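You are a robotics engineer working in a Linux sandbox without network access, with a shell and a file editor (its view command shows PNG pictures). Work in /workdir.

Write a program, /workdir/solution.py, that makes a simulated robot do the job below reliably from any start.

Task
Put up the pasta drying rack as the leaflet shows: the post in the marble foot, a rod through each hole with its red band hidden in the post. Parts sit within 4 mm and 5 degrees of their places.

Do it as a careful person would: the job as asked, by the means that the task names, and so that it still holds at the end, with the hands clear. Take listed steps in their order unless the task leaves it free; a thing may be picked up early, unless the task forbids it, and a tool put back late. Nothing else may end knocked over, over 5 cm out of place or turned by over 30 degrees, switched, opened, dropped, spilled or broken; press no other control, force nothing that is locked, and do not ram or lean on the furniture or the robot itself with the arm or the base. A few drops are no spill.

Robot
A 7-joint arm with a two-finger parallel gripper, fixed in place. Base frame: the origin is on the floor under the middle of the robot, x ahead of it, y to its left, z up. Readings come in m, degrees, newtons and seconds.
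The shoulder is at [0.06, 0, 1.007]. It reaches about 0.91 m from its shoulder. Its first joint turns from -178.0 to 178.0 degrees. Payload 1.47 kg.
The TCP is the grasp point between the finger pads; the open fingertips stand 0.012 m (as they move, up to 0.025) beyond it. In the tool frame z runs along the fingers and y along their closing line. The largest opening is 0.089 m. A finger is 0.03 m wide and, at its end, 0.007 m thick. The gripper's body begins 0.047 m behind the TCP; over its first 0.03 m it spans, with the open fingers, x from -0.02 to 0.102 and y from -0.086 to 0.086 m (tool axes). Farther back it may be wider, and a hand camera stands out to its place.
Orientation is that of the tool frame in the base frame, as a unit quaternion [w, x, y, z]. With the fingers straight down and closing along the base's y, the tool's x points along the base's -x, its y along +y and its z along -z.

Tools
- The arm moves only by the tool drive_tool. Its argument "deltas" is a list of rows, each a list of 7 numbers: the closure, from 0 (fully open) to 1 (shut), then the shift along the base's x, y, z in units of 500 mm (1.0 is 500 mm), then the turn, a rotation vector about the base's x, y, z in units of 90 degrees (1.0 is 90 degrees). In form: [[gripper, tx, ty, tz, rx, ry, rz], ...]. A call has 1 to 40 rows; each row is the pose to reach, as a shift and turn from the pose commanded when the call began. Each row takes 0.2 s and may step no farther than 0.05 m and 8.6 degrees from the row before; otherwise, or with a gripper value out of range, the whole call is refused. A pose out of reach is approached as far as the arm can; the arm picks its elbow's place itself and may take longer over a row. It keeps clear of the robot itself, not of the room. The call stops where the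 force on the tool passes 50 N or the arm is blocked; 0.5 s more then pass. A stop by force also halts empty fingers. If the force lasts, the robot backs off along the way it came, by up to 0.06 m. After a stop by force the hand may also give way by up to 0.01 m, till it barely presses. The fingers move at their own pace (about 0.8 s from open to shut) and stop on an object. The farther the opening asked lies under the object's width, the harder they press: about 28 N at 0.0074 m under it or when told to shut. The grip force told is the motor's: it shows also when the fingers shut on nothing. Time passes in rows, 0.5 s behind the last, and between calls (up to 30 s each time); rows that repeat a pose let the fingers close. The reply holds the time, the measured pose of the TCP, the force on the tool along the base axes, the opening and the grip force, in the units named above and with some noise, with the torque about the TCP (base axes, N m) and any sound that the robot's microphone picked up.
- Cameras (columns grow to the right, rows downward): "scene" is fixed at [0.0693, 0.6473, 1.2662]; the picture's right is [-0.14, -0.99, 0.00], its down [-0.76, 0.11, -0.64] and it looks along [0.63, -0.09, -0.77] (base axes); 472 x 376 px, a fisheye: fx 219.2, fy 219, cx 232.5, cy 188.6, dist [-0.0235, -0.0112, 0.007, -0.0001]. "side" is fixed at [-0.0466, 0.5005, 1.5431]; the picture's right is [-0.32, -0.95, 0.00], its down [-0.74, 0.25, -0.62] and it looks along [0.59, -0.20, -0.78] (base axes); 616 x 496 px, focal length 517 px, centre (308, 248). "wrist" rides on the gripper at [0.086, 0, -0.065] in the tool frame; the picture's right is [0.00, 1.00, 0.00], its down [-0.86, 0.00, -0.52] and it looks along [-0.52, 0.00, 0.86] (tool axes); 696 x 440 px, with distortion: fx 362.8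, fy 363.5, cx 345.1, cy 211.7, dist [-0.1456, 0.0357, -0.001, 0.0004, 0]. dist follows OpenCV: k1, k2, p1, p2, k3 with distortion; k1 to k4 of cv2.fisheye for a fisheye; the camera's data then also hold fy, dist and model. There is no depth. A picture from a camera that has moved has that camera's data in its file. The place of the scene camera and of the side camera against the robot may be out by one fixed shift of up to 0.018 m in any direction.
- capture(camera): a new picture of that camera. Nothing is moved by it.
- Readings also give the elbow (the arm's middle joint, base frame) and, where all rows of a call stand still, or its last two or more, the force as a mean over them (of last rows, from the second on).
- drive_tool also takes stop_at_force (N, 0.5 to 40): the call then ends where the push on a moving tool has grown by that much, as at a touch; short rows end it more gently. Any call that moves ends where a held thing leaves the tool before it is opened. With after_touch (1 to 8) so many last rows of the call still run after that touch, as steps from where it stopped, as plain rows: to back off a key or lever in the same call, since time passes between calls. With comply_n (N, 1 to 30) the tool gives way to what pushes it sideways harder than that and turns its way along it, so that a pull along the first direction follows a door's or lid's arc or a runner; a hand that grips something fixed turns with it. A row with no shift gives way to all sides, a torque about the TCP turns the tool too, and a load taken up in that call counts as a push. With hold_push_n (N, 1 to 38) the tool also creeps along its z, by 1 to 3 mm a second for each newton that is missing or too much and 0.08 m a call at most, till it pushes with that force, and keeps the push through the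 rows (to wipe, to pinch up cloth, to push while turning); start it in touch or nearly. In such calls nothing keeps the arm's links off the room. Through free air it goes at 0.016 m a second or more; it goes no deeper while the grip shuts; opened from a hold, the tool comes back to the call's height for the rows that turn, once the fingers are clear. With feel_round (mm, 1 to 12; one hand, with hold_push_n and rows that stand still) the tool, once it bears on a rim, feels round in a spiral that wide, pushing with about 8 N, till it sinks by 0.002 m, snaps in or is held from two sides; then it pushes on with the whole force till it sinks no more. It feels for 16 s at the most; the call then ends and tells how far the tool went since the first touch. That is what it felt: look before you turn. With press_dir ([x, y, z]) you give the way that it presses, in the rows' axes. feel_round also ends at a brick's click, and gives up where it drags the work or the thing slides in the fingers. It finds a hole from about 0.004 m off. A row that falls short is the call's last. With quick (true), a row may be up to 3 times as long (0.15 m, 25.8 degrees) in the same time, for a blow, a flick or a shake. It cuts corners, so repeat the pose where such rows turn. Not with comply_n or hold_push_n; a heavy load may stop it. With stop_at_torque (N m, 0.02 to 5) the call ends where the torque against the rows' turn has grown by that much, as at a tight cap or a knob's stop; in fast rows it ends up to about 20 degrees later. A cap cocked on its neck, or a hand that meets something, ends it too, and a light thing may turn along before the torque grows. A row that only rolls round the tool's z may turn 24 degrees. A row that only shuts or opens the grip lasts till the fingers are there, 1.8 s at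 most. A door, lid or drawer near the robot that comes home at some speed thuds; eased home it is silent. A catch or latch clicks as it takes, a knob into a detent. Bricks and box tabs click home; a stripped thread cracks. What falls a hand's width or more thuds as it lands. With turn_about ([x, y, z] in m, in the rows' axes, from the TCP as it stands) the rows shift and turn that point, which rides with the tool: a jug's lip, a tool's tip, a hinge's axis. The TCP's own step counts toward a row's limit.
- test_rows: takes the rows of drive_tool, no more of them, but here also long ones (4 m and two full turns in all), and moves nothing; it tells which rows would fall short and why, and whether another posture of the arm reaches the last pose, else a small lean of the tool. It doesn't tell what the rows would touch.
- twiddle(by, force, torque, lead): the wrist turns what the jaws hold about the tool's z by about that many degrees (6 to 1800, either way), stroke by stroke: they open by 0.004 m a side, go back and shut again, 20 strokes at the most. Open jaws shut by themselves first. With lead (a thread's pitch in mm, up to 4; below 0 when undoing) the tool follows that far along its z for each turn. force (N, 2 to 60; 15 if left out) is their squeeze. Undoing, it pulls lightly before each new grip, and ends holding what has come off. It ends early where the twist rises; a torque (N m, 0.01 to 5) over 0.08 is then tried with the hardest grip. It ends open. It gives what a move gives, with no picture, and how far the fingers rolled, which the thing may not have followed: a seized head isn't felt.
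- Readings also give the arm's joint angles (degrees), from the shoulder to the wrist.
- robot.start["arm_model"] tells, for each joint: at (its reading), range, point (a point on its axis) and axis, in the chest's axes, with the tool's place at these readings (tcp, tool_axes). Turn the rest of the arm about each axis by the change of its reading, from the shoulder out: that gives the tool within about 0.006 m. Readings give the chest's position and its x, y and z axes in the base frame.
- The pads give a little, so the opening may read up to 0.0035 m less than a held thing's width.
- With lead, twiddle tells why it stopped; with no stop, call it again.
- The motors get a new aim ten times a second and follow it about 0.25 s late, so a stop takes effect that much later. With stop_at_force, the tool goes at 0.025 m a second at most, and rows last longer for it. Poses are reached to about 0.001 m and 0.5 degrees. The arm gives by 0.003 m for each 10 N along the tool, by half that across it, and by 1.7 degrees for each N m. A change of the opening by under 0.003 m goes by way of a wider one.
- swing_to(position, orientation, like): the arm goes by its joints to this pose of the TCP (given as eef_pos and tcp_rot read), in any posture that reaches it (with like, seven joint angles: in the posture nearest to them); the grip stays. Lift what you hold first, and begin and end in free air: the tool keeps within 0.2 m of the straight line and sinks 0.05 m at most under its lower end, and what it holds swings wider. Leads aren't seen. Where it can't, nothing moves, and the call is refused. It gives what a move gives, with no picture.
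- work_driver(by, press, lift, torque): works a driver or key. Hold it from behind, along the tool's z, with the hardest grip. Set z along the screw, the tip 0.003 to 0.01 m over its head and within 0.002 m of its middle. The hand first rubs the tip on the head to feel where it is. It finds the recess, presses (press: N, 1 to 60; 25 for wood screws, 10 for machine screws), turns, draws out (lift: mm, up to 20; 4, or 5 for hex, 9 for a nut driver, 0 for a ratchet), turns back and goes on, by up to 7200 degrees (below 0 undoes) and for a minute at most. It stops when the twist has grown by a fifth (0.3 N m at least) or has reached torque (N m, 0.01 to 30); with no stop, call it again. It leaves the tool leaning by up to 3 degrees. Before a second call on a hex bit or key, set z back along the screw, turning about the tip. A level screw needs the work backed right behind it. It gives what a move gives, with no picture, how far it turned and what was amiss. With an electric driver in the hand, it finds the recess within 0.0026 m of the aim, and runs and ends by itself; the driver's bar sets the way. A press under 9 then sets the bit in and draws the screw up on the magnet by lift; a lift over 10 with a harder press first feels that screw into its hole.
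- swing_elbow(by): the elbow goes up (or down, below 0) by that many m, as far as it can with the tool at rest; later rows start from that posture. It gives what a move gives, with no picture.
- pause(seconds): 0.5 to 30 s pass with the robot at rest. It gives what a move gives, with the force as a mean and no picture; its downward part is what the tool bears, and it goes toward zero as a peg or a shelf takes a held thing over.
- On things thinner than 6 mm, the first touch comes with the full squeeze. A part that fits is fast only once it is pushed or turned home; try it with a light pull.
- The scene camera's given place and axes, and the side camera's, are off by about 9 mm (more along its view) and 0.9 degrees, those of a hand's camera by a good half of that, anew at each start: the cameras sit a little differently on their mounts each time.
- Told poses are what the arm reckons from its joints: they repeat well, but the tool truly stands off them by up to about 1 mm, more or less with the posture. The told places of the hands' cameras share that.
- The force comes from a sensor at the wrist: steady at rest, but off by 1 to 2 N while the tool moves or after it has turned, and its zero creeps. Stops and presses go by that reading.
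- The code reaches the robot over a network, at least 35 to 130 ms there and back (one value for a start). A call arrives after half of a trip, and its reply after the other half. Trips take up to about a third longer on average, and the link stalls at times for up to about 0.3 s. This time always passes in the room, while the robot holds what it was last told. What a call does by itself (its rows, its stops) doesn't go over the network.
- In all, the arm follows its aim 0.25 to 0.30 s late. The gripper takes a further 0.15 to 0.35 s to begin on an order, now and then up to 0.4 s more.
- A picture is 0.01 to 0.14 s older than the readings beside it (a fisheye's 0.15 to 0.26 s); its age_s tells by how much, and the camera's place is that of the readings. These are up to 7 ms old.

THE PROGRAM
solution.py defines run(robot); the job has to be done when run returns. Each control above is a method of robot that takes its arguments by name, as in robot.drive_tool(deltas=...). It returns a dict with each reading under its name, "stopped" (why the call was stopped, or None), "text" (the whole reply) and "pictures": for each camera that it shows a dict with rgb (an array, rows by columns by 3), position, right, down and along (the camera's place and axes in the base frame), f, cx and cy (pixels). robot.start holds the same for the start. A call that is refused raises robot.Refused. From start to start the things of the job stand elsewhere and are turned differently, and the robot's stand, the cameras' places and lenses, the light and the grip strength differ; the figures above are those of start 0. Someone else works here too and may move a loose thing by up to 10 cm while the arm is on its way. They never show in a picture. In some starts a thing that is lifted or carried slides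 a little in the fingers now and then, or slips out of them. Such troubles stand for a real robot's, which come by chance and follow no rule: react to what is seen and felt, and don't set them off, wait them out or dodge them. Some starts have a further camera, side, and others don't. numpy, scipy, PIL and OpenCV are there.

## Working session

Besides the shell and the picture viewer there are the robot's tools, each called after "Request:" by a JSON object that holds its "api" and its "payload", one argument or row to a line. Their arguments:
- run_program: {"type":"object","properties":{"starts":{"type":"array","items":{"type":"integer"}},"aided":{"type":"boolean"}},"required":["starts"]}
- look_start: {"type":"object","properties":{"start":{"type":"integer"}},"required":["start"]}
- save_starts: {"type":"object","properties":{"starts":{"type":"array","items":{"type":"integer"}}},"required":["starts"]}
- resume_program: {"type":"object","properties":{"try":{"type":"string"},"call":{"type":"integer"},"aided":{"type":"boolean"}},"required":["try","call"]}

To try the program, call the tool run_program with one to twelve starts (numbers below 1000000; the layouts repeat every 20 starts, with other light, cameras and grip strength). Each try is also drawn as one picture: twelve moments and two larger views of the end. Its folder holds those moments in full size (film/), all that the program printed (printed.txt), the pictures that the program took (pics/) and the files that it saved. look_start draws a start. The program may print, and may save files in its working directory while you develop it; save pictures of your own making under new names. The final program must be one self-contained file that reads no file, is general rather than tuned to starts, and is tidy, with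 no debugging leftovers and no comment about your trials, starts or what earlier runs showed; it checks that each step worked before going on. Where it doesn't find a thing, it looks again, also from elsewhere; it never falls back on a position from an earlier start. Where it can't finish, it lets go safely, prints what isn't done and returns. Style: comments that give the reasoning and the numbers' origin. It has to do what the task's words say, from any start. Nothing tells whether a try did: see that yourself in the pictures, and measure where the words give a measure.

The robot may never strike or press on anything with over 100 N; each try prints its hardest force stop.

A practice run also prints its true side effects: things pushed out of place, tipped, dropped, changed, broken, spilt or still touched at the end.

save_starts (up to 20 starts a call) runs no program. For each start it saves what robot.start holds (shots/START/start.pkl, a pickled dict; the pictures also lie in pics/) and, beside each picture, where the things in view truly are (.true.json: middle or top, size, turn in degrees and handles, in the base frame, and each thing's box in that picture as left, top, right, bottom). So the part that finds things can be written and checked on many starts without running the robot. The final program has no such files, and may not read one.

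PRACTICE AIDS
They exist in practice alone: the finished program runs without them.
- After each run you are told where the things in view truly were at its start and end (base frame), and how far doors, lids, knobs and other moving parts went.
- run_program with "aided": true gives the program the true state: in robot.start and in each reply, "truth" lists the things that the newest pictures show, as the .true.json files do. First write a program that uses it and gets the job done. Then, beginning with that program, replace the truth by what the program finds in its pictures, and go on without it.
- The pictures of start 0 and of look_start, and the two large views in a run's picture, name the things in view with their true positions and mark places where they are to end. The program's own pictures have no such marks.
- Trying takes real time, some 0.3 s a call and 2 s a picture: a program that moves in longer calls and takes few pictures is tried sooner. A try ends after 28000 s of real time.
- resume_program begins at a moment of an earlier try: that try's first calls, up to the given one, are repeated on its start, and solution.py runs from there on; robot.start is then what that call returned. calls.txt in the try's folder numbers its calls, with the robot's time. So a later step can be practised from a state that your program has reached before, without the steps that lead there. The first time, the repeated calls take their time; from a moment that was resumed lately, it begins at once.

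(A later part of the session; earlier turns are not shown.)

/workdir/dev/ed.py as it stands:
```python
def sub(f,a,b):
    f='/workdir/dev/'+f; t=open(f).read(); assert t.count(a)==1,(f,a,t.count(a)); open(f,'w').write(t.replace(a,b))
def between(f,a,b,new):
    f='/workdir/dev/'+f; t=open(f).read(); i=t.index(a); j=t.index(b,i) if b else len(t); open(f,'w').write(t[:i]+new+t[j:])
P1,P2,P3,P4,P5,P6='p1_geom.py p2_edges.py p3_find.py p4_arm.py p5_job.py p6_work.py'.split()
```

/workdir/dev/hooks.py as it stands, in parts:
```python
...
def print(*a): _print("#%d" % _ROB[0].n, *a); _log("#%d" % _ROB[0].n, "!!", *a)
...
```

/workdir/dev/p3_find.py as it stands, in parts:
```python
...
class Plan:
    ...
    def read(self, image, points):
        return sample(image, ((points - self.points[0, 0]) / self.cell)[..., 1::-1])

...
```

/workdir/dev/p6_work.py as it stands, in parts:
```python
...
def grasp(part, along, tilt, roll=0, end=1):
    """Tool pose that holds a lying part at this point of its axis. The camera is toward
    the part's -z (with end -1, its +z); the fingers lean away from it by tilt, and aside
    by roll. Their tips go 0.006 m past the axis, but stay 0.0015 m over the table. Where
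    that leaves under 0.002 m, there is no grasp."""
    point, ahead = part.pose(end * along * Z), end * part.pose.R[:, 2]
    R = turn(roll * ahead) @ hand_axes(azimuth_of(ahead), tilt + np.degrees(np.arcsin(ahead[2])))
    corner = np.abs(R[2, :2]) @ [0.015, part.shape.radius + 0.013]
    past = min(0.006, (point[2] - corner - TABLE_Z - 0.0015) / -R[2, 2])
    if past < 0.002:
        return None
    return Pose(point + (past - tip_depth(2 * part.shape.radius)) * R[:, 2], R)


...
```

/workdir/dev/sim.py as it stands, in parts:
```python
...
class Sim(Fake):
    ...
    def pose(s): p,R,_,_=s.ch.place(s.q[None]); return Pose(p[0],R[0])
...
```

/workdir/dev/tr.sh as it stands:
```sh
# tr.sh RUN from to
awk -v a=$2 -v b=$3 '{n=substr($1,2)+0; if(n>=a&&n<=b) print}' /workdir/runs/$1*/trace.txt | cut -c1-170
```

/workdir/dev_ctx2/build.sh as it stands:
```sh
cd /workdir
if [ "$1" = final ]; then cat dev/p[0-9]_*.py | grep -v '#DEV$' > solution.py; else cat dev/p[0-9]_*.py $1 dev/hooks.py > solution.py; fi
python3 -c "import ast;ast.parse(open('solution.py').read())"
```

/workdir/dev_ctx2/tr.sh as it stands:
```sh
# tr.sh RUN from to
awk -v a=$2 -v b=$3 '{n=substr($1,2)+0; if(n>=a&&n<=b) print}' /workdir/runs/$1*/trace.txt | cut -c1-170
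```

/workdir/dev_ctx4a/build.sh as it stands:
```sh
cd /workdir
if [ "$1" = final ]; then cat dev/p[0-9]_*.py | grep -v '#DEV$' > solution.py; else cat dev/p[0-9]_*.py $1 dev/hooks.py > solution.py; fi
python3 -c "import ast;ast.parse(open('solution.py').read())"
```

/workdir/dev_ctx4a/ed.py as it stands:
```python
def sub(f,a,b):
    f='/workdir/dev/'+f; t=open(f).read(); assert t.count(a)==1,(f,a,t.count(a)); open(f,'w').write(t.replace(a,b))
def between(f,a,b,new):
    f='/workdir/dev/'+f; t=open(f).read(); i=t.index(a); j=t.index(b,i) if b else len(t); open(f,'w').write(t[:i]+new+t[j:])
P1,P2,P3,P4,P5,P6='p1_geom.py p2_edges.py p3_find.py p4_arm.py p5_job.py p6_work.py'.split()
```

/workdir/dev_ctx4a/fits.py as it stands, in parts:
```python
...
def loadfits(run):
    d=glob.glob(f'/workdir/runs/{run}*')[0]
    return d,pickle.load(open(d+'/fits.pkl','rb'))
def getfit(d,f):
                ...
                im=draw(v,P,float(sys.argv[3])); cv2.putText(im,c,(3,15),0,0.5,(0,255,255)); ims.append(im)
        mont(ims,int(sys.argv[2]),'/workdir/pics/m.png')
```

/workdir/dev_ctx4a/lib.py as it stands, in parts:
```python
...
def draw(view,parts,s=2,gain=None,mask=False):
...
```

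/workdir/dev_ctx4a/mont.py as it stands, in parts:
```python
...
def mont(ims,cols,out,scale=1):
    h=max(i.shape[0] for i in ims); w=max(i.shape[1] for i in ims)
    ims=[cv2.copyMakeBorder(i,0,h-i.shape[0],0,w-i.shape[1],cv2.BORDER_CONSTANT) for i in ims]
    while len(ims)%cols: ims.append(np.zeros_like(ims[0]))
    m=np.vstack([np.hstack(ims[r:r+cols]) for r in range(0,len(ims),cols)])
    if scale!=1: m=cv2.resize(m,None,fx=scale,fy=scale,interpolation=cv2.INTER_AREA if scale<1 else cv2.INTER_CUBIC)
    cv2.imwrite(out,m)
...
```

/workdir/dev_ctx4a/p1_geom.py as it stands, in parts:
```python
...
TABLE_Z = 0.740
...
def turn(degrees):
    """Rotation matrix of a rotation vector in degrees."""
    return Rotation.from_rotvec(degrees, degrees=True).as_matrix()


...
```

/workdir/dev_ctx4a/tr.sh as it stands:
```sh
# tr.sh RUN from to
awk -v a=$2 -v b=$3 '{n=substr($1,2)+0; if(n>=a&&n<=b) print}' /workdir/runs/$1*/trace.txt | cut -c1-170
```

```bash
cd /workdir/dev; cat > /tmp/e.py <<'E'
from ed import *
sub(P6,'''    R = turn(roll * ahead) @ hand_axes''','''    point[2] = max(point[2], TABLE_Z + part.shape.radius)
    R = turn(roll * ahead) @ hand_axes''')
sub(P6,"that leaves under 0.002 m, there is no grasp","that leaves under 0.0015 m, there is no grasp")
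sub(P6,"if past < 0.002:","if past < 0.0015:")
E
PYTHONPATH=. python3 /tmp/e.py; cd ..; (python3 dev/sim.py -j 3 > /tmp/a.txt 2>&1 &  python3 dev/sim.py -j 5 > /tmp/b.txt 2>&1; wait); cat /tmp/a.txt /tmp/b.txt | grep -v ^left | uniq; sh dev/build.sh
```

```text
== start 3 8 rods The rack is up.
   calls 308 deg 6513 {1: 28, 'max': 2.75, 2: 20, 3: 4} cpu 59
== start 5 8 rods The rack is up.
   calls 311 deg 6883 {1: 34, 'max': 1.62, 2: 15, 3: 4} cpu 45
```

Request:
{"api": "run_program", "payload": {
  "starts": [23,24,25,26,28,30,31,33,34,35,36,38]
}}

```text
start 23: the program crashed; ended at 785 s after 364 calls; force stops 0; side effects: none; picture: runs/012_start23/film.png
truly, at the start (base frame, m): rack post middle [0.462, -0.545, 0.758], turned -90.0 degrees; drying rod middle [0.46, 0.121, 0.758], turned -97.0 degrees; drying rod middle [0.454, 0.077, 0.758], turned -97.0 degrees; drying rod middle [0.448, 0.032, 0.758], turned -97.0 degrees; drying rod middle [0.442, -0.013, 0.758], turned -97.0 degrees; drying rod middle [0.479, -0.313, 0.758], turned -93.0 degrees; drying rod middle [0.477, -0.358, 0.758], turned -93.0 degrees; drying rod middle [0.474, -0.403, 0.758], turned -93.0 degrees; drying rod middle [0.471, -0.448, 0.758], turned -93.0 degrees; marble foot middle [0.515, -0.19, 0.756], turned -90.0 degrees; rod rest middle [0.475, -0.382, 0.748], turned -93.0 degrees; leaflet middle [0.79, -0.241, 0.873], turned -92.0 degrees; rod rest middle [0.451, 0.053, 0.748], turned -97.0 degrees
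truly, at the end (base frame, m): rack post middle [0.515, -0.19, 0.889], turned -90.0 degrees; drying rod middle [0.516, -0.19, 1.009], turned -22.0 degrees; drying rod middle [0.515, -0.19, 0.971], turned 113.0 degrees; drying rod middle [0.515, -0.19, 0.933], turned 68.0 degrees; drying rod middle [0.515, -0.189, 0.895], turned 23.0 degrees; drying rod middle [0.515, -0.19, 0.876], turned -180.0 degrees; drying rod middle [0.516, -0.191, 0.914], turned -135.0 degrees; drying rod middle [0.515, -0.19, 0.952], turned 90.0 degrees; drying rod middle [0.515, -0.191, 0.99], turned -44.0 degrees
#332 Setback: the post doesn't stand where it should.
#364 real 1136 cpu 87 pics 63
Traceback (most recent call last):
  File "solution.py", line 1631, in run
    try: _run(_ROB[0])
         ~~~~^^^^^^^^^
  File "solution.py", line 1573, in run
    job.work()
    ~~~~~~~~^^
  File "solution.py", line 1534, in work
    self.take_stock()
    ~~~~~~~~~~~~~~~^^
  File "solution.py", line 1148, in take_stock
    fit(views, self.loose, 8, self.rack)
    ~~~^^^^^^^^^^^^^^^^^^^^^^^^^^^^^^^^^
  File "solution.py", line 403, in fit
    stiffness = np.concatenate([u.slack ** -2.0 for u in unknowns])
ValueError: need at least one array to concatenate

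start 24: the program crashed; ended at 727 s after 336 calls; force stops 0; side effects: none; picture: runs/012_start24/film.png
truly, at the start (base frame, m): rack post middle [0.677, 0.118, 0.758], turned -45.0 degrees; drying rod middle [0.184, 0.574, 0.758], turned -29.0 degrees; drying rod middle [0.223, 0.552, 0.758], turned -29.0 degrees; drying rod middle [0.263, 0.53, 0.758], turned -29.0 degrees; drying rod middle [0.302, 0.509, 0.758], turned -29.0 degrees; drying rod middle [0.532, 0.245, 0.758], turned -44.0 degrees; drying rod middle [0.564, 0.213, 0.758], turned -44.0 degrees; drying rod middle [0.596, 0.182, 0.758], turned -44.0 degrees; drying rod middle [0.628, 0.15, 0.758], turned -44.0 degrees; marble foot middle [0.463, 0.407, 0.756], turned -45.0 degrees; rod rest middle [0.244, 0.541, 0.748], turned -29.0 degrees; rod rest middle [0.581, 0.197, 0.748], turned -44.0 degrees; leaflet middle [0.558, 0.631, 0.873], turned -45.0 degrees
truly, at the end (base frame, m): rack post middle [0.463, 0.407, 0.889], turned -45.0 degrees; drying rod middle [0.462, 0.407, 1.009], turned 22.0 degrees; drying rod middle [0.463, 0.406, 0.971], turned -23.0 degrees; drying rod middle [0.465, 0.408, 0.933], turned -68.0 degrees; drying rod middle [0.465, 0.407, 0.895], turned -112.0 degrees; drying rod middle [0.464, 0.407, 0.876], turned 45.0 degrees; drying rod middle [0.465, 0.406, 0.914], turned -90.0 degrees; drying rod middle [0.464, 0.408, 0.952], turned -45.0 degrees; drying rod middle [0.463, 0.406, 0.99], turned 0.0 degrees
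#305 Setback: the rod isn't in its hole.
#336 real 1072 cpu 70 pics 61
Traceback (most recent call last):
  File "solution.py", line 1631, in run
    try: _run(_ROB[0])
         ~~~~^^^^^^^^^
  File "solution.py", line 1573, in run
    job.work()
    ~~~~~~~~^^
  File "solution.py", line 1534, in work
    self.take_stock()
    ~~~~~~~~~~~~~~~^^
  File "solution.py", line 1148, in take_stock
    fit(views, self.loose, 8, self.rack)
    ~~~^^^^^^^^^^^^^^^^^^^^^^^^^^^^^^^^^
  File "solution.py", line 403, in fit
    stiffness = np.concatenate([u.slack ** -2.0 for u in unknowns])
ValueError: need at least one array to concatenate

start 25: the program ran to its end; ended at 765 s after 344 calls; force stops 0; side effects: none; picture: runs/012_start25/film.png
truly, at the start (base frame, m): rack post middle [0.606, 0.118, 0.758], turned -45.0 degrees; drying rod middle [0.222, 0.676, 0.758], turned -49.0 degrees; drying rod middle [0.251, 0.642, 0.758], turned -49.0 degrees; drying rod middle [0.281, 0.609, 0.758], turned -49.0 degrees; drying rod middle [0.311, 0.575, 0.758], turned -49.0 degrees; drying rod middle [0.461, 0.269, 0.758], turned -44.0 degrees; drying rod middle [0.494, 0.238, 0.758], turned -44.0 degrees; drying rod middle [0.526, 0.207, 0.758], turned -44.0 degrees; drying rod middle [0.558, 0.175, 0.758], turned -44.0 degrees; rod rest middle [0.511, 0.221, 0.748], turned -44.0 degrees; marble foot middle [0.392, 0.407, 0.756], turned -45.0 degrees; leaflet middle [0.616, 0.504, 0.873], turned -47.0 degrees
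truly, at the end (base frame, m): rack post middle [0.392, 0.407, 0.889], turned -45.0 degrees; drying rod middle [0.392, 0.411, 1.009], turned 22.0 degrees; drying rod middle [0.392, 0.408, 0.971], turned -23.0 degrees; drying rod middle [0.394, 0.407, 0.933], turned -67.0 degrees; drying rod middle [0.393, 0.407, 0.895], turned -112.0 degrees; drying rod middle [0.393, 0.406, 0.876], turned 45.0 degrees; drying rod middle [0.394, 0.407, 0.914], turned -90.0 degrees; drying rod middle [0.392, 0.407, 0.952], turned -45.0 degrees; drying rod middle [0.392, 0.406, 0.99], turned -180.0 degrees; marble foot middle [0.392, 0.407, 0.756], turned -45.0 degrees
#322 Setback: the rod isn't in its hole.
#338 Setback: the post doesn't stand where it should.
#339 Setback: the marble foot is not to be seen.
#340 Setback: the marble foot is not to be seen.
#341 Setback: the marble foot is not to be seen.
#342 Setback: the marble foot is not to be seen.
#343 Setback: the marble foot is not to be seen.
#344 Not done: hole 1 has no rod; hole 2 has no rod; hole 8 has no rod.
#344 real 1128 cpu 82 pics 59

start 26: the program crashed; ended at 724 s after 329 calls; force stops 0; side effects: none; picture: runs/012_start26/film.png
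truly, at the start (base frame, m): rack post middle [0.677, 0.189, 0.758], turned -45.0 degrees; drying rod middle [0.214, 0.658, 0.758], turned -32.0 degrees; drying rod middle [0.252, 0.634, 0.758], turned -32.0 degrees; drying rod middle [0.29, 0.61, 0.758], turned -32.0 degrees; drying rod middle [0.328, 0.586, 0.758], turned -32.0 degrees; drying rod middle [0.54, 0.353, 0.758], turned -35.0 degrees; drying rod middle [0.577, 0.327, 0.758], turned -35.0 degrees; drying rod middle [0.614, 0.301, 0.758], turned -35.0 degrees; drying rod middle [0.65, 0.275, 0.758], turned -35.0 degrees; rod rest middle [0.596, 0.314, 0.748], turned -35.0 degrees
truly, at the end (base frame, m): rack post middle [0.463, 0.478, 0.889], turned -45.0 degrees; drying rod middle [0.499, 0.422, 0.862], turned 9.0 degrees; drying rod middle [0.463, 0.477, 0.971], turned -22.0 degrees; drying rod middle [0.464, 0.478, 0.933], turned -67.0 degrees; drying rod middle [0.464, 0.478, 0.895], turned -112.0 degrees; drying rod middle [0.463, 0.477, 0.876], turned 47.0 degrees; drying rod middle [0.465, 0.478, 0.914], turned -90.0 degrees; drying rod middle [0.463, 0.478, 0.952], turned -45.0 degrees; drying rod middle [0.463, 0.477, 0.99], turned -2.0 degrees
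#298 Setback: the rod isn't in its hole.
#329 real 1058 cpu 62 pics 58
Traceback (most recent call last):
  File "solution.py", line 1631, in run
    try: _run(_ROB[0])
         ~~~~^^^^^^^^^
  File "solution.py", line 1573, in run
    job.work()
    ~~~~~~~~^^
  File "solution.py", line 1534, in work
    self.take_stock()
    ~~~~~~~~~~~~~~~^^
  File "solution.py", line 1148, in take_stock
    fit(views, self.loose, 8, self.rack)
    ~~~^^^^^^^^^^^^^^^^^^^^^^^^^^^^^^^^^
  File "solution.py", line 403, in fit
    stiffness = np.concatenate([u.slack ** -2.0 for u in unknowns])
ValueError: need at least one array to concatenate

start 28: the program ran to its end; ended at 822 s after 369 calls; force stops 0; side effects: none; picture: runs/012_start28/film.png
truly, at the start (base frame, m): rack post middle [0.462, -0.395, 0.758], turned -90.0 degrees; drying rod middle [0.41, 0.246, 0.758], turned -96.0 degrees; drying rod middle [0.405, 0.202, 0.758], turned -96.0 degrees; drying rod middle [0.4, 0.157, 0.758], turned -96.0 degrees; drying rod middle [0.396, 0.112, 0.758], turned -96.0 degrees; drying rod middle [0.408, -0.197, 0.758], turned -88.0 degrees; drying rod middle [0.41, -0.242, 0.758], turned -88.0 degrees; drying rod middle [0.412, -0.286, 0.758], turned -88.0 degrees; drying rod middle [0.413, -0.331, 0.758], turned -88.0 degrees; rod rest middle [0.411, -0.265, 0.748], turned -88.0 degrees; marble foot middle [0.515, -0.04, 0.756], turned -90.0 degrees; leaflet middle [0.761, -0.036, 0.873], turned -102.0 degrees; rod rest middle [0.403, 0.178, 0.748], turned -96.0 degrees
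truly, at the end (base frame, m): rack post middle [0.494, -0.069, 0.889], turned 118.0 degrees; drying rod middle [0.494, -0.07, 0.99], turned 163.0 degrees; drying rod middle [0.494, -0.069, 0.952], turned 117.0 degrees; drying rod middle [0.502, -0.071, 0.914], turned 73.0 degrees; drying rod middle [0.495, -0.071, 0.876], turned 30.0 degrees; drying rod middle [0.497, -0.071, 0.895], turned -127.0 degrees; drying rod middle [0.494, -0.069, 0.933], turned 95.0 degrees; drying rod middle [0.496, -0.067, 0.971], turned 139.0 degrees; drying rod middle [0.55, 0.063, 0.746], turned 105.0 degrees; rod rest middle [0.403, 0.179, 0.748], turned -95.0 degrees
#347 Setback: the post doesn't stand where it should.
#359 Setback: no clear way to a place to look from.
#363 Setback: no clear way to a place to look from.
#364 Setback: the marble foot is not to be seen.
#365 Setback: the marble foot is not to be seen.
#366 Setback: the marble foot is not to be seen.
#367 Setback: the marble foot is not to be seen.
#368 Setback: the marble foot is not to be seen.
#369 Not done: the last check.
#369 real 1233 cpu 102 pics 59

start 30: the program ran to its end; ended at 475 s after 272 calls; force stops 0; side effects: none; picture: runs/012_start30/film.png
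truly, at the start (base frame, m): rack post middle [0.677, 0.118, 0.758], turned -45.0 degrees; drying rod middle [0.196, 0.579, 0.758], turned -47.0 degrees; drying rod middle [0.227, 0.546, 0.758], turned -47.0 degrees; drying rod middle [0.257, 0.513, 0.758], turned -47.0 degrees; drying rod middle [0.288, 0.48, 0.758], turned -47.0 degrees; drying rod middle [0.54, 0.259, 0.758], turned -48.0 degrees; drying rod middle [0.57, 0.225, 0.758], turned -48.0 degrees; drying rod middle [0.6, 0.192, 0.758], turned -48.0 degrees; drying rod middle [0.63, 0.158, 0.758], turned -48.0 degrees; rod rest middle [0.243, 0.529, 0.748], turned -47.0 degrees; marble foot middle [0.463, 0.407, 0.756], turned -45.0 degrees; rod rest middle [0.586, 0.208, 0.748], turned -48.0 degrees
truly, at the end (base frame, m): rack post middle [0.647, 0.265, 0.771], turned 134.0 degrees; drying rod middle [0.196, 0.579, 0.758], turned -47.0 degrees; drying rod middle [0.227, 0.546, 0.758], turned -47.0 degrees; drying rod middle [0.257, 0.513, 0.758], turned -47.0 degrees; drying rod middle [0.288, 0.48, 0.758], turned -47.0 degrees; drying rod middle [0.539, 0.26, 0.758], turned -48.0 degrees; drying rod middle [0.569, 0.212, 0.758], turned -41.0 degrees; drying rod middle [0.6, 0.193, 0.758], turned -47.0 degrees; drying rod middle [0.629, 0.16, 0.758], turned -48.0 degrees; rod rest middle [0.585, 0.209, 0.748], turned -48.0 degrees; marble foot middle [0.463, 0.407, 0.756], turned -45.0 degrees; leaflet middle [0.709, 0.549, 0.873], turned -47.0 degrees
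#33 Setback: the part has left the fingers.
#72 Setback: the tenon didn't go into the socket.
#123 Setback: the tenon didn't go into the socket.
#166 Setback: the tenon didn't go into the socket.
#209 Setback: the tenon didn't go into the socket.
#263 Setback: the tenon didn't go into the socket.
#272 Not done: the post isn't in the foot; hole 1 has no rod; hole 2 has no rod; hole 3 has no rod; hole 4 has no rod; hole 5 has no rod; hole 6 has no rod; hole 7 has no rod; hole 8 has no rod.
#272 real 722 cpu 36 pics 42

start 31: the program ran to its end; ended at 823 s after 366 calls; force stops 0; side effects: none; picture: runs/012_start31/film.png
truly, at the start (base frame, m): rack post middle [0.712, 0.012, 0.758], turned -45.0 degrees; drying rod middle [0.218, 0.443, 0.758], turned -38.0 degrees; drying rod middle [0.253, 0.416, 0.758], turned -38.0 degrees; drying rod middle [0.289, 0.388, 0.758], turned -38.0 degrees; drying rod middle [0.324, 0.36, 0.758], turned -38.0 degrees; drying rod middle [0.551, 0.147, 0.758], turned -30.0 degrees; drying rod middle [0.59, 0.124, 0.758], turned -30.0 degrees; drying rod middle [0.629, 0.101, 0.758], turned -30.0 degrees; drying rod middle [0.668, 0.078, 0.758], turned -30.0 degrees; rod rest middle [0.61, 0.112, 0.748], turned -30.0 degrees
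truly, at the end (base frame, m): rack post middle [0.498, 0.301, 0.889], turned -45.0 degrees; drying rod middle [0.218, 0.443, 0.758], turned -38.0 degrees; drying rod middle [0.498, 0.302, 0.99], turned -180.0 degrees; drying rod middle [0.498, 0.301, 0.952], turned 135.0 degrees; drying rod middle [0.5, 0.301, 0.914], turned -90.0 degrees; drying rod middle [0.499, 0.3, 0.876], turned -134.0 degrees; drying rod middle [0.5, 0.301, 0.895], turned -112.0 degrees; drying rod middle [0.499, 0.302, 0.933], turned -67.0 degrees; drying rod middle [0.499, 0.301, 0.971], turned -22.0 degrees
#332 Setback: the rod isn't in its hole.
#353 Setback: the post doesn't stand where it should.
#362 Setback: no clear way to a place to look from.
#363 Setback: the marble foot is not to be seen.
#364 Setback: the marble foot is not to be seen.
#365 Setback: the marble foot is not to be seen.
#366 Not done: hole 7 has no rod; hole 8 has no rod.
#366 real 1236 cpu 74 pics 57

start 33: the program ran to its end; ended at 675 s after 306 calls; force stops 0; side effects: none; picture: runs/012_start33/film.png
truly, at the start (base frame, m): rack post middle [0.642, 0.082, 0.758], turned -45.0 degrees; drying rod middle [0.207, 0.577, 0.758], turned -52.0 degrees; drying rod middle [0.235, 0.541, 0.758], turned -52.0 degrees; drying rod middle [0.262, 0.506, 0.758], turned -52.0 degrees; drying rod middle [0.29, 0.471, 0.758], turned -52.0 degrees; drying rod middle [0.54, 0.313, 0.758], turned -43.0 degrees; drying rod middle [0.573, 0.282, 0.758], turned -43.0 degrees; drying rod middle [0.605, 0.251, 0.758], turned -43.0 degrees; drying rod middle [0.638, 0.22, 0.758], turned -43.0 degrees; rod rest middle [0.249, 0.523, 0.748], turned -52.0 degrees
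truly, at the end (base frame, m): rack post middle [0.428, 0.372, 0.889], turned -45.0 degrees; drying rod middle [0.428, 0.371, 1.009], turned 22.0 degrees; drying rod middle [0.428, 0.371, 0.971], turned 158.0 degrees; drying rod middle [0.429, 0.372, 0.933], turned 112.0 degrees; drying rod middle [0.428, 0.372, 0.895], turned -113.0 degrees; drying rod middle [0.429, 0.371, 0.876], turned -135.0 degrees; drying rod middle [0.429, 0.372, 0.914], turned -90.0 degrees; drying rod middle [0.428, 0.371, 0.952], turned -45.0 degrees; drying rod middle [0.427, 0.371, 0.99], turned 0.0 degrees; marble foot middle [0.428, 0.371, 0.756], turned -45.0 degrees; rod rest middle [0.59, 0.266, 0.748], turned -44.0 degrees
#306 The rack is up.
#306 real 1024 cpu 65 pics 51

start 34: the program ran to its end; ended at 873 s after 387 calls; force stops 1, the hardest at 55 N; side effects: none; picture: runs/012_start34/film.png
truly, at the start (base frame, m): rack post middle [0.748, 0.047, 0.758], turned -45.0 degrees; drying rod middle [0.283, 0.525, 0.758], turned -65.0 degrees; drying rod middle [0.302, 0.484, 0.758], turned -65.0 degrees; drying rod middle [0.32, 0.443, 0.758], turned -65.0 degrees; drying rod middle [0.339, 0.403, 0.758], turned -65.0 degrees; drying rod middle [0.6, 0.223, 0.758], turned -45.0 degrees; drying rod middle [0.631, 0.191, 0.758], turned -45.0 degrees; drying rod middle [0.663, 0.16, 0.758], turned -45.0 degrees; drying rod middle [0.695, 0.128, 0.758], turned -45.0 degrees; rod rest middle [0.312, 0.463, 0.748], turned -65.0 degrees
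truly, at the end (base frame, m): rack post middle [0.557, 0.328, 0.889], turned -49.0 degrees; drying rod middle [0.283, 0.525, 0.758], turned -65.0 degrees; drying rod middle [0.557, 0.329, 0.971], turned 154.0 degrees; drying rod middle [0.559, 0.329, 0.933], turned 109.0 degrees; drying rod middle [0.578, 0.318, 0.895], turned -115.0 degrees; drying rod middle [0.557, 0.328, 0.876], turned -139.0 degrees; drying rod middle [0.557, 0.328, 0.914], turned -94.0 degrees; drying rod middle [0.557, 0.329, 0.952], turned -48.0 degrees; drying rod middle [0.394, 0.352, 0.746], turned -135.0 degrees; rod rest middle [0.312, 0.463, 0.748], turned -65.0 degrees
#308 Setback: a rod doesn't stay in the middle.
#321 Setback: the rod isn't in its hole.
#372 Setback: a move fell short.
#384 Setback: no clear way to a place to look from.
#385 Setback: the marble foot is not to be seen.
#386 Setback: the marble foot is not to be seen.
#387 Not done: hole 1 has no rod; hole 2 has no rod; hole 3 has no rod; hole 4 has no rod; hole 5 has no rod; hole 6 has no rod; hole 7 has no rod; hole 8 has no rod.
#387 real 1188 cpu 76 pics 63

start 35: the program ran to its end; ended at 648 s after 296 calls; force stops 0; side effects: none; picture: runs/012_start35/film.png
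truly, at the start (base frame, m): rack post middle [0.412, -0.445, 0.758], turned -90.0 degrees; drying rod middle [0.473, 0.247, 0.758], turned -99.0 degrees; drying rod middle [0.465, 0.203, 0.758], turned -99.0 degrees; drying rod middle [0.458, 0.158, 0.758], turned -99.0 degrees; drying rod middle [0.45, 0.114, 0.758], turned -99.0 degrees; drying rod middle [0.432, -0.238, 0.758], turned -95.0 degrees; drying rod middle [0.428, -0.283, 0.758], turned -95.0 degrees; drying rod middle [0.424, -0.328, 0.758], turned -95.0 degrees; drying rod middle [0.42, -0.373, 0.758], turned -95.0 degrees; rod rest middle [0.426, -0.307, 0.748], turned -95.0 degrees; marble foot middle [0.465, -0.09, 0.756], turned -90.0 degrees
truly, at the end (base frame, m): rack post middle [0.465, -0.09, 0.889], turned 90.0 degrees; drying rod middle [0.465, -0.09, 1.009], turned 157.0 degrees; drying rod middle [0.465, -0.089, 0.99], turned -45.0 degrees; drying rod middle [0.464, -0.089, 0.952], turned -90.0 degrees; drying rod middle [0.464, -0.089, 0.914], turned 45.0 degrees; drying rod middle [0.465, -0.09, 0.876], turned 0.0 degrees; drying rod middle [0.465, -0.09, 0.895], turned 22.0 degrees; drying rod middle [0.465, -0.089, 0.933], turned 68.0 degrees; drying rod middle [0.466, -0.089, 0.971], turned 113.0 degrees; leaflet middle [0.72, -0.202, 0.873], turned -101.0 degrees; marble foot middle [0.465, -0.09, 0.756], turned -90.0 degrees; rod rest middle [0.426, -0.307, 0.748], turned -95.0 degrees
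#296 The rack is up.
#296 real 1034 cpu 81 pics 50

start 36: the program ran to its end; ended at 908 s after 421 calls; force stops 0; side effects: none; picture: runs/012_start36/film.png
truly, at the start (base frame, m): rack post middle [0.412, -0.395, 0.758], turned -90.0 degrees; drying rod middle [0.375, 0.259, 0.758], turned -68.0 degrees; drying rod middle [0.392, 0.217, 0.758], turned -68.0 degrees; drying rod middle [0.409, 0.176, 0.758], turned -68.0 degrees; drying rod middle [0.426, 0.134, 0.758], turned -68.0 degrees; drying rod middle [0.393, -0.192, 0.758], turned -92.0 degrees; drying rod middle [0.392, -0.237, 0.758], turned -92.0 degrees; drying rod middle [0.39, -0.282, 0.758], turned -92.0 degrees; drying rod middle [0.388, -0.327, 0.758], turned -92.0 degrees; marble foot middle [0.465, -0.04, 0.756], turned -90.0 degrees; leaflet middle [0.718, -0.004, 0.873], turned -90.0 degrees; rod rest middle [0.401, 0.195, 0.748], turned -68.0 degrees; rod rest middle [0.391, -0.26, 0.748], turned -92.0 degrees
truly, at the end (base frame, m): rack post middle [0.465, -0.04, 0.889], turned 90.0 degrees; drying rod middle [0.481, 0.416, 0.746], turned -179.0 degrees; drying rod middle [0.466, -0.04, 0.971], turned 113.0 degrees; drying rod middle [0.465, -0.04, 0.933], turned -112.0 degrees; drying rod middle [0.465, -0.041, 0.895], turned 22.0 degrees; drying rod middle [0.466, -0.041, 0.876], turned 0.0 degrees; drying rod middle [0.465, -0.04, 0.914], turned 45.0 degrees; drying rod middle [0.464, -0.04, 0.952], turned -90.0 degrees; drying rod middle [0.466, -0.039, 0.99], turned -45.0 degrees
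#300 Setback: the rod isn't in its hole.
#373 Setback: the post doesn't stand where it should.
#408 Setback: no rod lies where the hand can take it.
#412 Setback: no clear way to a place to look from.
#416 Setback: no clear way to a place to look from.
#420 Setback: no clear way to a place to look from.
#421 Not done: hole 1 has no rod; hole 2 has no rod; hole 3 has no rod; hole 4 has no rod; hole 5 has no rod; hole 6 has no rod; hole 7 has no rod; hole 8 has no rod.
#421 real 1389 cpu 101 pics 76

start 38: the program ran to its end; ended at 1017 s after 495 calls; force stops 2, the hardest at 50 N; side effects: none; picture: runs/012_start38/film.png
truly, at the start (base frame, m): rack post middle [0.783, 0.082, 0.758], turned -45.0 degrees; drying rod middle [0.271, 0.513, 0.758], turned -18.0 degrees; drying rod middle [0.314, 0.5, 0.758], turned -18.0 degrees; drying rod middle [0.357, 0.486, 0.758], turned -18.0 degrees; drying rod middle [0.4, 0.472, 0.758], turned -18.0 degrees; drying rod middle [0.633, 0.244, 0.758], turned -39.0 degrees; drying rod middle [0.668, 0.215, 0.758], turned -39.0 degrees; drying rod middle [0.703, 0.187, 0.758], turned -39.0 degrees; drying rod middle [0.738, 0.159, 0.758], turned -39.0 degrees; rod rest middle [0.336, 0.493, 0.748], turned -18.0 degrees; marble foot middle [0.569, 0.371, 0.756], turned -45.0 degrees
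truly, at the end (base frame, m): rack post middle [0.49, 0.368, 0.89], turned -174.0 degrees; drying rod middle [0.529, 0.306, 0.967], turned -142.0 degrees; drying rod middle [0.497, 0.382, 0.934], turned 162.0 degrees; drying rod middle [0.508, 0.388, 0.915], turned 141.0 degrees; drying rod middle [0.552, 0.316, 0.985], turned 25.0 degrees; drying rod middle [0.531, 0.375, 0.875], turned 97.0 degrees; drying rod middle [0.521, 0.385, 0.895], turned 118.0 degrees; drying rod middle [0.501, 0.304, 0.949], turned -171.0 degrees; drying rod middle [0.734, 0.154, 0.758], turned -39.0 degrees
#146 Setback: the part sat askew in the fingers.
#226 Setback: the part has left the fingers.
#254 Setback: the part has left the fingers.
#404 Setback: the rod isn't in its hole.
#449 Setback: the post doesn't stand where it should.
#452 Setback: a swing was stopped.
#454 Setback: a swing was stopped.
#481 Setback: the post doesn't stand where it should.
#494 Setback: no clear way to a place to look from.
#495 Not done: hole 1 has no rod; hole 2 has no rod; hole 3 has no rod; hole 4 has no rod; hole 5 has no rod; hole 6 has no rod; hole 7 has no rod; hole 8 has no rod.
#495 real 1498 cpu 97 pics 91
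```

```bash
cd /workdir; python3 - <<'E'
import sys; sys.path.insert(0,'dev')
from fits import *
for r in ('012_start24','012_start26','012_start34'):
    d,F=loadfits(r)
    print(r,[(f['call'],'%.0e'%max(np.abs(p[1][1]@p[1][1].T-np.eye(3)).max() for p in f['parts'])) for f in F if f['parts'] and f['parts'][0][0]=='shaft_outline' and len(f['parts'])>1][-12:])
E
sh dev/tr.sh 012_start30 22 170 | cut -c1-150 | grep -v stopped
```

```text
012_start24 [(189, '2e-08'), (204, '8e-08'), (217, '3e-07'), (227, '1e-06'), (238, '5e-06'), (251, '2e-05'), (261, '8e-05'), (274, '3e-04'), (286, '1e-03'), (296, '5e-03'), (302, '2e-02'), (305, '8e-02')]
012_start26 [(179, '2e-09'), (189, '8e-09'), (201, '3e-08'), (216, '1e-07'), (229, '5e-07'), (239, '2e-06'), (249, '8e-06'), (262, '3e-05'), (272, '1e-04'), (285, '5e-04'), (298, '2e-03'), (305, '8e-03')]
012_start34 [(210, '4e-07'), (221, '1e-06'), (234, '6e-06'), (246, '2e-05'), (259, '9e-05'), (269, '4e-04'), (280, '1e-03'), (290, '6e-03'), (300, '2e-02'), (315, '9e-02'), (321, '3e-01'), (371, '1e+00')]
#22 mount <-5.6 -5.1 3.6 | 0.35 -0.30 0.39> [0 0.02 0.06 -0.04 -0.03 -0.03 0] <463.1 407.2 771.8 | -0.00 0.00 44.98> [0.99 0.85 0.91 0.92 0.95 1 0.98 
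#22 travel [25.89 0] 0.07 [20 20 -14 86 5 73 149] 1
#25 post [0.677 0.118 0.759] 0.9948
#26 travel [0.115 -15] 1.86 [15 52 -3 59 -4 80 149] 1
#29 post <0.1 0.1 -0.3 | 0.05 0.24 0.01> 121 0.9752
#32 travel 180 1.81 [36 3 1 133 134 33 40] 2
#33 !! Setback: the part has left the fingers.
#36 travel [25 15] 0.57 [35 -13 -3 95 3 93 143] 1
#39 travel [25 15] 0.5 [34 -13 -1 95 3 93 142] 1
#42 survey <463.1 407.3 771.9 | -0.00 0.00 44.40> <605.0 541.3 740.0 | 0.00 0.00 43.29> 8 [0.6568 0.2619 0.7773]
#42 travel [80 0] 0.09 [0 12 11 87 2 80 88] 1
#45 travel [63.06 0] 0.04 [20 28 -2 70 1 80 113] 1
#48 post [0.6559 0.2628 0.7787] 0.9344
#49 travel [0.115 -5] 0.84 [28 52 -2 57 -7 79 134] 1
#52 post <1.1 -2.0 -1.0 | -0.48 -0.15 -0.08> 147 0.932
#55 travel 180 0.83 [85 22 -20 114 -80 67 -49] 2
#61 held <-0.8 0.4 0.4 | -0.37 -0.27 -0.04> 87 0.7126 0.0357
#68 touch 0.0016 sunk 0.0024 [0.8 -0.4 0.4]
#70 touch 0.0016 sunk 0.0022 [0.5 0.3 0.6]
#72 touch 0.0016 sunk 0.002 [0.8 0.2 0.4]
#72 !! Setback: the tenon didn't go into the socket.
#74 travel back 0.6 [28 50 -3 53 -7 83 133] 2
#81 travel [25 15] 1.01 [37 -13 -4 95 3 93 143] 1
#84 travel [25 15] 1.17 [33 -13 0 95 4 93 142] 1
#87 travel [25 15] 1.07 [20 -15 -14 96 0 93 145] 1
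#90 travel [25 15] 0.64 [44 -15 13 96 8 93 138] 1
#93 travel [25 0] 0.2 [35 -17 5 89 -2 115 149] 1
#96 survey <463.9 406.2 771.9 | -0.00 0.00 45.18> <605.0 541.3 740.0 | 0.00 0.00 43.29> 8 [0.6579 0.2619 0.7774]
#96 travel [42.74 0] 0.12 [20 25 0 74 0 79 134] 1
#99 post [0.6562 0.263 0.7789] 1
#100 travel [0.115 -5] 1.26 [27 53 0 55 -9 81 135] 1
#103 post <0.4 -0.9 -0.8 | 0.13 0.02 -0.11> 148 0.9392
#106 travel 180 1.53 [85 22 -21 114 -80 67 -49] 2
#112 held <-0.8 0.5 0.5 | -0.30 -0.00 -0.11> 87 0.7586 0.0357
#119 touch 0.0022 sunk 0.0061 [0.6 0.7 -6.2]
#121 touch 0.0022 sunk 0.0037 [0.2 -0.4 0.3]
#123 touch 0.0022 sunk 0.0033 [1.2 0.1 0.4]
#123 !! Setback: the tenon didn't go into the socket.
#125 travel back 1.22 [29 51 -3 52 -6 84 133] 2
#132 travel [25 15] 1.02 [35 -13 -2 95 3 93 142] 1
#135 travel [-25 15] 1.14 [66 -12 -5 93 -5 93 -139] 1
#138 survey <464.3 406.9 771.9 | -0.00 0.00 44.73> <605.0 541.3 740.0 | 0.00 0.00 43.29> 8 [0.661 0.261 0.7748]
#138 travel [45.52 0] 0.65 [20 27 -2 73 1 79 131] 1
#141 post [0.6571 0.2631 0.779] 0.984
#142 travel [0.115 5] 0.99 [25 44 0 70 -2 67 130] 1
#145 post <0.2 -1.7 -1.1 | -0.17 -0.19 0.04> 145 0.9448
#148 travel 180 2.05 [86 27 -19 115 -87 74 -41] 2
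#155 held <-0.7 1.2 0.2 | -0.02 0.09 -0.03> 68 0.8235 0.0357
#162 touch 0.0044 sunk 0.0029 [1.2 1 0.8]
#164 touch 0.0044 sunk 0.0029 [0.2 0 0.9]
#166 touch 0.0044 sunk 0.0032 [0.5 0 -0.2]
#166 !! Setback: the tenon didn't go into the socket.
#168 travel back 2.2 [26 42 -2 68 -1 71 130] 2
```

```bash
cd /workdir; python3 - <<'E'
import sys; sys.path.insert(0,'dev')
from fits import *
d,F=loadfits('012_start30'); ims=[]
for c in (25,48,52,61,112,155):
    f=[f for f in F if f['call']<=c][-1]
    V,P=getfit(d,f); b=int(np.argmax([p[5] for p in f['parts']]))
    im=draw(V[0],[P[b]],1); cv2.putText(im,str(c),(3,15),0,0.5,(0,255,255)); ims.append(im)
    print(c,P[b].pose(0.117*Z),P[b].pose.R[:,2],P[b].pose.R[2])
mont(ims,3,'/workdir/pics/m.png')
E
```

```text
25 [0.677 0.118 0.759] [0.7089 0.7053 0.0002] [0.965  0.2623 0.0002]
48 [0.6559 0.2628 0.7787] [ 0.2587  0.9568 -0.1329] [ 0.5142 -0.8473 -0.1329]
52 [0.6558 0.262  0.7801] [ 0.2605  0.9551 -0.1414] [ 0.515  -0.8454 -0.1414]
61 [0.4841 0.4069 0.9536] [ 0.1779 -0.0076  0.984 ] [ 0.1217 -0.13    0.984 ]
112 [0.4842 0.4063 0.9536] [ 0.178  -0.0049  0.984 ] [ 0.1224 -0.1293  0.984 ]
155 [0.4847 0.4059 0.9534] [ 0.169  -0.0079  0.9856] [ 0.1146 -0.1245  0.9856]
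```

View /workdir/pics/m.png

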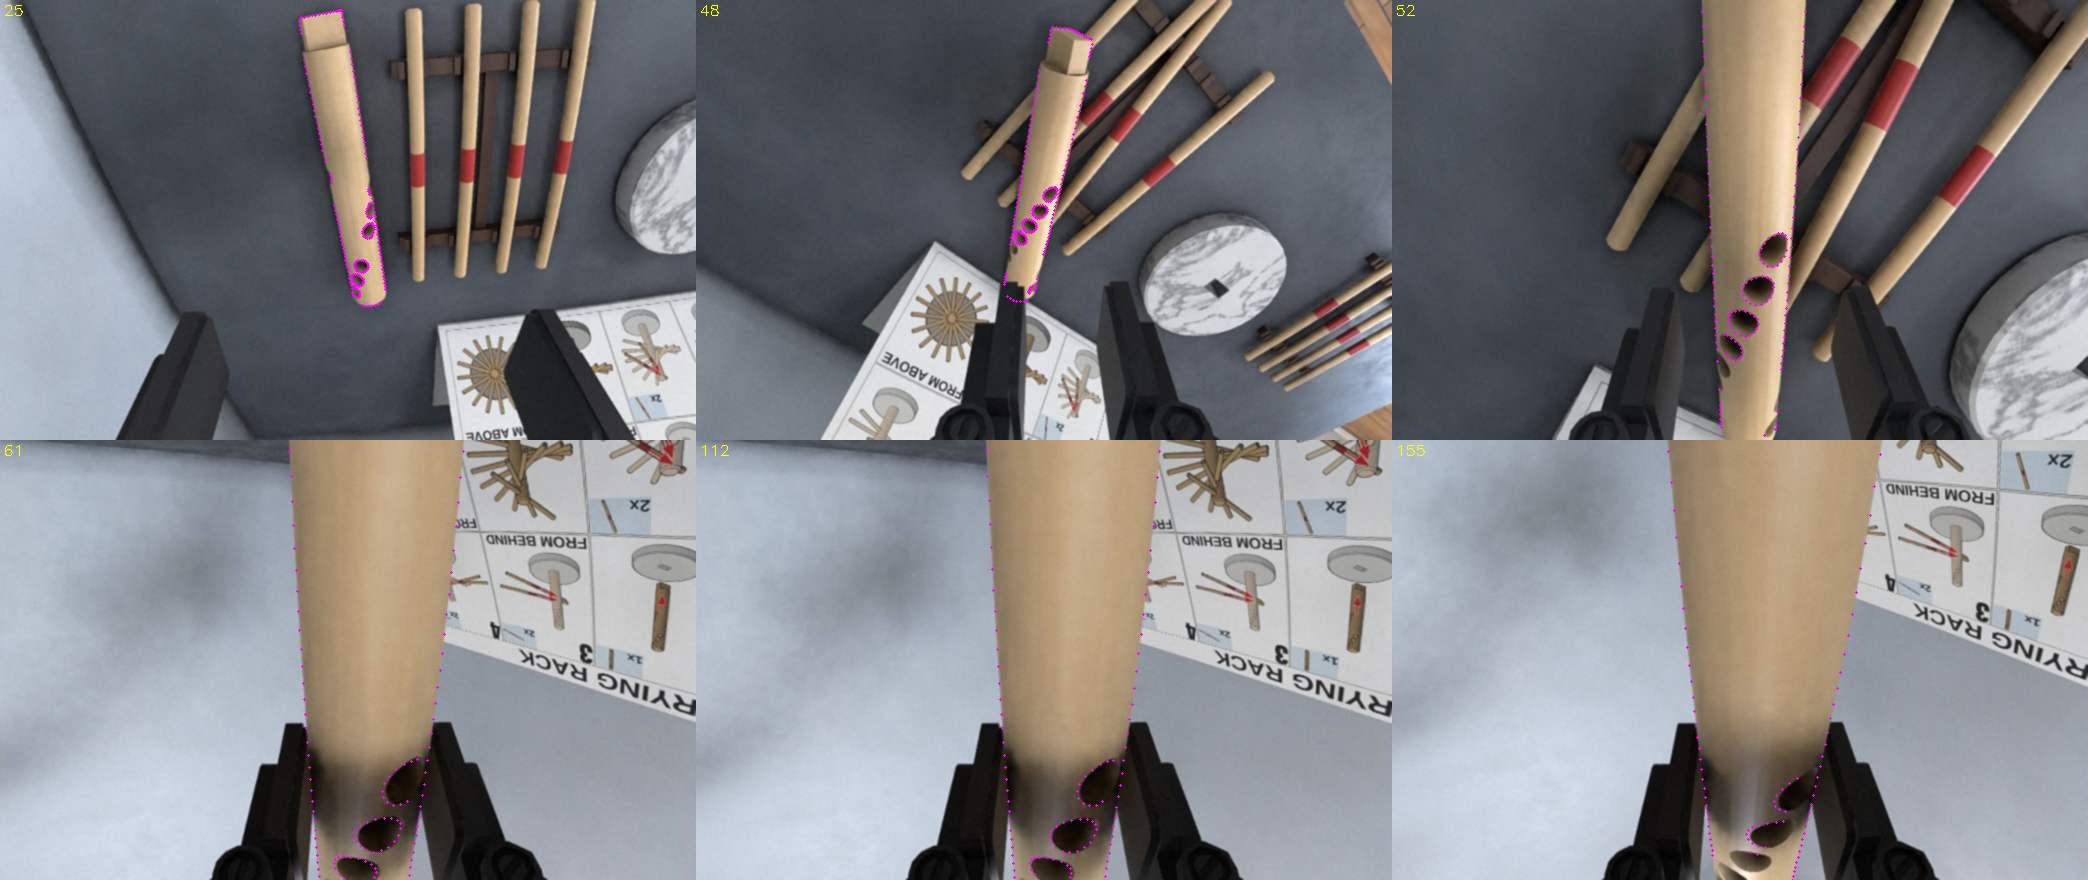

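```bash
cd /workdir; cat dev/sw.py | head -20; cat > dev/plant.py <<'E'
import re,sys
def show(run,a,b):
    t=open(f'/workdir/runs/{run}/texts.txt').read()
    for blk in re.split(r'^(?=#\d+ )',t,flags=re.M):
        m=re.match(r'#(\d+) (\w+) (.*)',blk)
        if m and a<=int(m[1])<=b:
            g=lambda k:(re.search(k+r': (\[.*?\])',blk) or [0,''])[1]
            print(m[1],m[3][-5:],g('eef_pos'),g('wrist_force'),g('moment'),'STOP' if 'stopped in' in blk else '')
show(sys.argv[1],int(sys.argv[2]),int(sys.argv[3]))
E
python3 dev/plant.py 012_start30 60 72; echo; python3 dev/plant.py 012_start30 111 120; echo;  grep -h -E "held|touch" runs/012_start{23,24,25,26,28,31,33,34,35,36,38}/trace.txt | grep -B1 touch | grep -v '^--' | cut -c1-90; python3 dev/plant.py 012_start24 38 47
```

```text
import re,glob,sys,ast,numpy as np
def calls(run):
    t=open(glob.glob(f'/workdir/runs/{run}*/texts.txt')[0]).read()
    out=[]
    for b in re.split(r'(?m)^#(?=\d+ )',t)[1:]:
        L=b.split('\n'); n,name,kw=L[0].split(' ',2); d=dict(n=int(n),name=name,kw=ast.literal_eval(kw))
        for l in L[1:]:
            if ': ' in l:
                k,v=l.split(': ',1)
                try: d[k]=np.array(ast.literal_eval(v))
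                except Exception: d[k]=v
        out.append(d)
    return out
if __name__=='__main__':
    C=calls(sys.argv[1])
    for a,b in zip(C,C[1:]):
        if b['name']=='swing_to' and int(sys.argv[2])<=b['n']<=int(sys.argv[3]):
            dq=b['joint angles']-a['joint angles']
            print(b['n'],'dt %.1f'%(b['time_s']-a['time_s']),'dq',np.int32(dq),'dp %.2f'%np.linalg.norm(b['eef_pos']-a['eef_pos']),'miss',np.int32(np.round(b['joint angles']-b['kw']['like'])))
60  0.5} [0.4671, 0.4103, 0.9553] [-0.1, -0.1, -1.8] [0.03, -0.02, 0.01] 
62 ': 4} [0.4651, 0.4101, 0.9401] [-0.1, 0.1, -1.6] [0.01, 0.04, -0.01] 
63 ': 3} [0.4651, 0.41, 0.9136] [0.4, 0.2, 0.3] [0.01, 0.05, 0.0] STOP
64 : 10} [0.4725, 0.4103, 0.9137] [-1.8, 0.1, -0.5] [0.0, 0.14, 0.01] 
65 ': 6} [0.4727, 0.4114, 0.9126] [-0.4, 0.4, 2.7] [0.04, 0.11, 0.01] 
66 : 10} [0.4477, 0.4107, 0.9091] [-0.4, -0.7, 5.2] [-0.12, 0.0, 0.04] 
67 : 10} [0.4466, 0.4106, 0.9094] [1.6, -0.4, 0.1] [-0.03, -0.24, 0.04] 
68 ': 8} [0.4464, 0.4114, 0.9092] [0.8, -0.4, 0.4] [-0.04, -0.06, 0.05] STOP
69 : 10} [0.4443, 0.4109, 0.9099] [1.2, -0.4, 0.9] [0.01, -0.18, 0.1] 
70 ': 8} [0.4443, 0.4112, 0.9094] [0.5, 0.3, 0.6] [-0.01, -0.09, 0.0] STOP
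71 : 10} [0.4467, 0.4106, 0.9097] [-0.5, 0.8, 1.2] [0.22, -0.03, 0.13] 
72 ': 8} [0.4476, 0.4105, 0.9096] [0.8, 0.2, 0.4] [0.04, -0.09, 0.05] STOP

111  0.5} [0.4674, 0.4096, 0.9554] [-0.2, -0.2, -1.9] [0.02, -0.02, 0.03] 
113 ': 4} [0.4661, 0.4097, 0.9404] [-0.1, 0.2, -1.6] [0.01, 0.04, -0.02] 
114 ': 3} [0.4664, 0.4096, 0.9131] [0.1, 0.2, -0.3] [-0.02, 0.01, -0.02] STOP
115 : 10} [0.4738, 0.4096, 0.9131] [-0.8, 0.3, -0.8] [0.03, 0.17, -0.03] 
116 ': 6} [0.4734, 0.4092, 0.9097] [-0.8, 0.6, -1.8] [0.16, 0.17, 0.04] 
117 : 10} [0.4486, 0.4098, 0.908] [1.1, -0.7, 2.0] [0.01, -0.14, 0.14] 
118 : 10} [0.4466, 0.4098, 0.908] [1.9, 0.4, 0.5] [0.18, -0.25, 0.18] 
119 ': 8} [0.4467, 0.4103, 0.9056] [0.6, 0.7, -6.2] [0.15, -0.01, 0.17] STOP
120 : 10} [0.4462, 0.4093, 0.9095] [0.0, 0.3, -0.1] [0.02, 0.07, 0.02] 

#37 held <-0.3 0.1 0.0 | -0.00 -0.19 -0.00> 39 0.9744 0.0347
#44 touch 0.004 sunk 0.0243 [0.5 -0.2 -0.3]
#39 held <-0.3 -0.4 0.4 | 0.01 0.00 -0.00> 31 1 0.0347
#46 touch 0.0036 sunk 0.0238 [-0.4 0.4 0.1]
#38 held <1.0 0.1 0.9 | 0.31 -1.09 0.00> 49 0.9388 0.0349
#45 touch 0.0028 sunk 0.0229 [0.4 0.6 -0.3]
#38 held <-6.3 -1.4 -0.0 | -0.99 3.75 0.00> 51 0.9216 0.0348
#45 touch 0.0025 sunk 0.023 [0.1 0.6 -0.1]
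#38 held <0.9 -0.1 0.3 | 0.13 -0.73 0.01> 59 0.9153 0.0347
#45 touch 0.0031 sunk 0.0238 [0.1 -0.1 0.2]
#37 held <-1.1 -0.9 0.0 | -0.08 0.16 0.00> 66 0.9394 0.0349
#44 touch 0.0043 sunk 0.0247 [0.1 0.2 -0.1]
#39 held <-0.7 -0.5 0.9 | 0.05 -0.20 0.03> 54 0.9259 0.0348
#46 touch 0.0024 sunk 0.0228 [-0.2 0.7 0.4]
#38 held <-0.3 -0.0 0.0 | -0.08 0.10 -0.00> 55 0.9818 0.0347
#45 touch 0.0042 sunk 0.0242 [0.6 0.2 -0.2]
#37 held <-0.5 0.1 0.3 | 0.10 -0.18 -0.05> 54 0.9444 0.0348
#44 touch 0.0027 sunk 0.0232 [0 -0.1 0.3]
#38 held <-0.2 -0.4 0.7 | 0.02 -0.10 0.01> 49 0.9796 0.0348
#45 touch 0.002 sunk 0.0235 [-0.3 -0.7 0.3]
#44 held <-0.7 -0.3 0.0 | -0.03 0.17 -0.00> 55 0.9273 0.0347
#51 touch 0.0039 sunk 0.0244 [0.2 0.1 0]
38  0.5} [0.4743, 0.3938, 0.9578] [1.1, 0.6, -1.6] [-0.08, 0.08, 0.13] 
40 ': 4} [0.4744, 0.3923, 0.9414] [-0.1, 0.0, -1.7] [-0.02, 0.01, -0.01] 
41 ': 3} [0.4749, 0.3929, 0.9134] [0.5, 0.2, -0.3] [0.05, -0.03, -0.01] STOP
42 : 10} [0.4809, 0.3923, 0.913] [-2.7, 0.3, -1.9] [0.03, 0.36, 0.0] 
43 ': 6} [0.4816, 0.3931, 0.9108] [-2.4, 0.8, 0.0] [0.07, 0.37, 0.03] 
44 : 10} [0.4566, 0.3923, 0.9088] [-0.5, 2.1, -1.6] [0.24, 0.12, 0.03] 
45 : 10} [0.4556, 0.3926, 0.9088] [0.5, 1.0, -1.2] [0.12, -0.05, -0.01] 
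46 ': 8} [0.4548, 0.3927, 0.8912] [-0.4, 0.4, 0.1] [0.07, -0.04, -0.03] STOP
47 {} [0.4548, 0.3927, 0.8912] [-0.2, -0.1, 0.1] [-0.02, 0.0, -0.01] 
```

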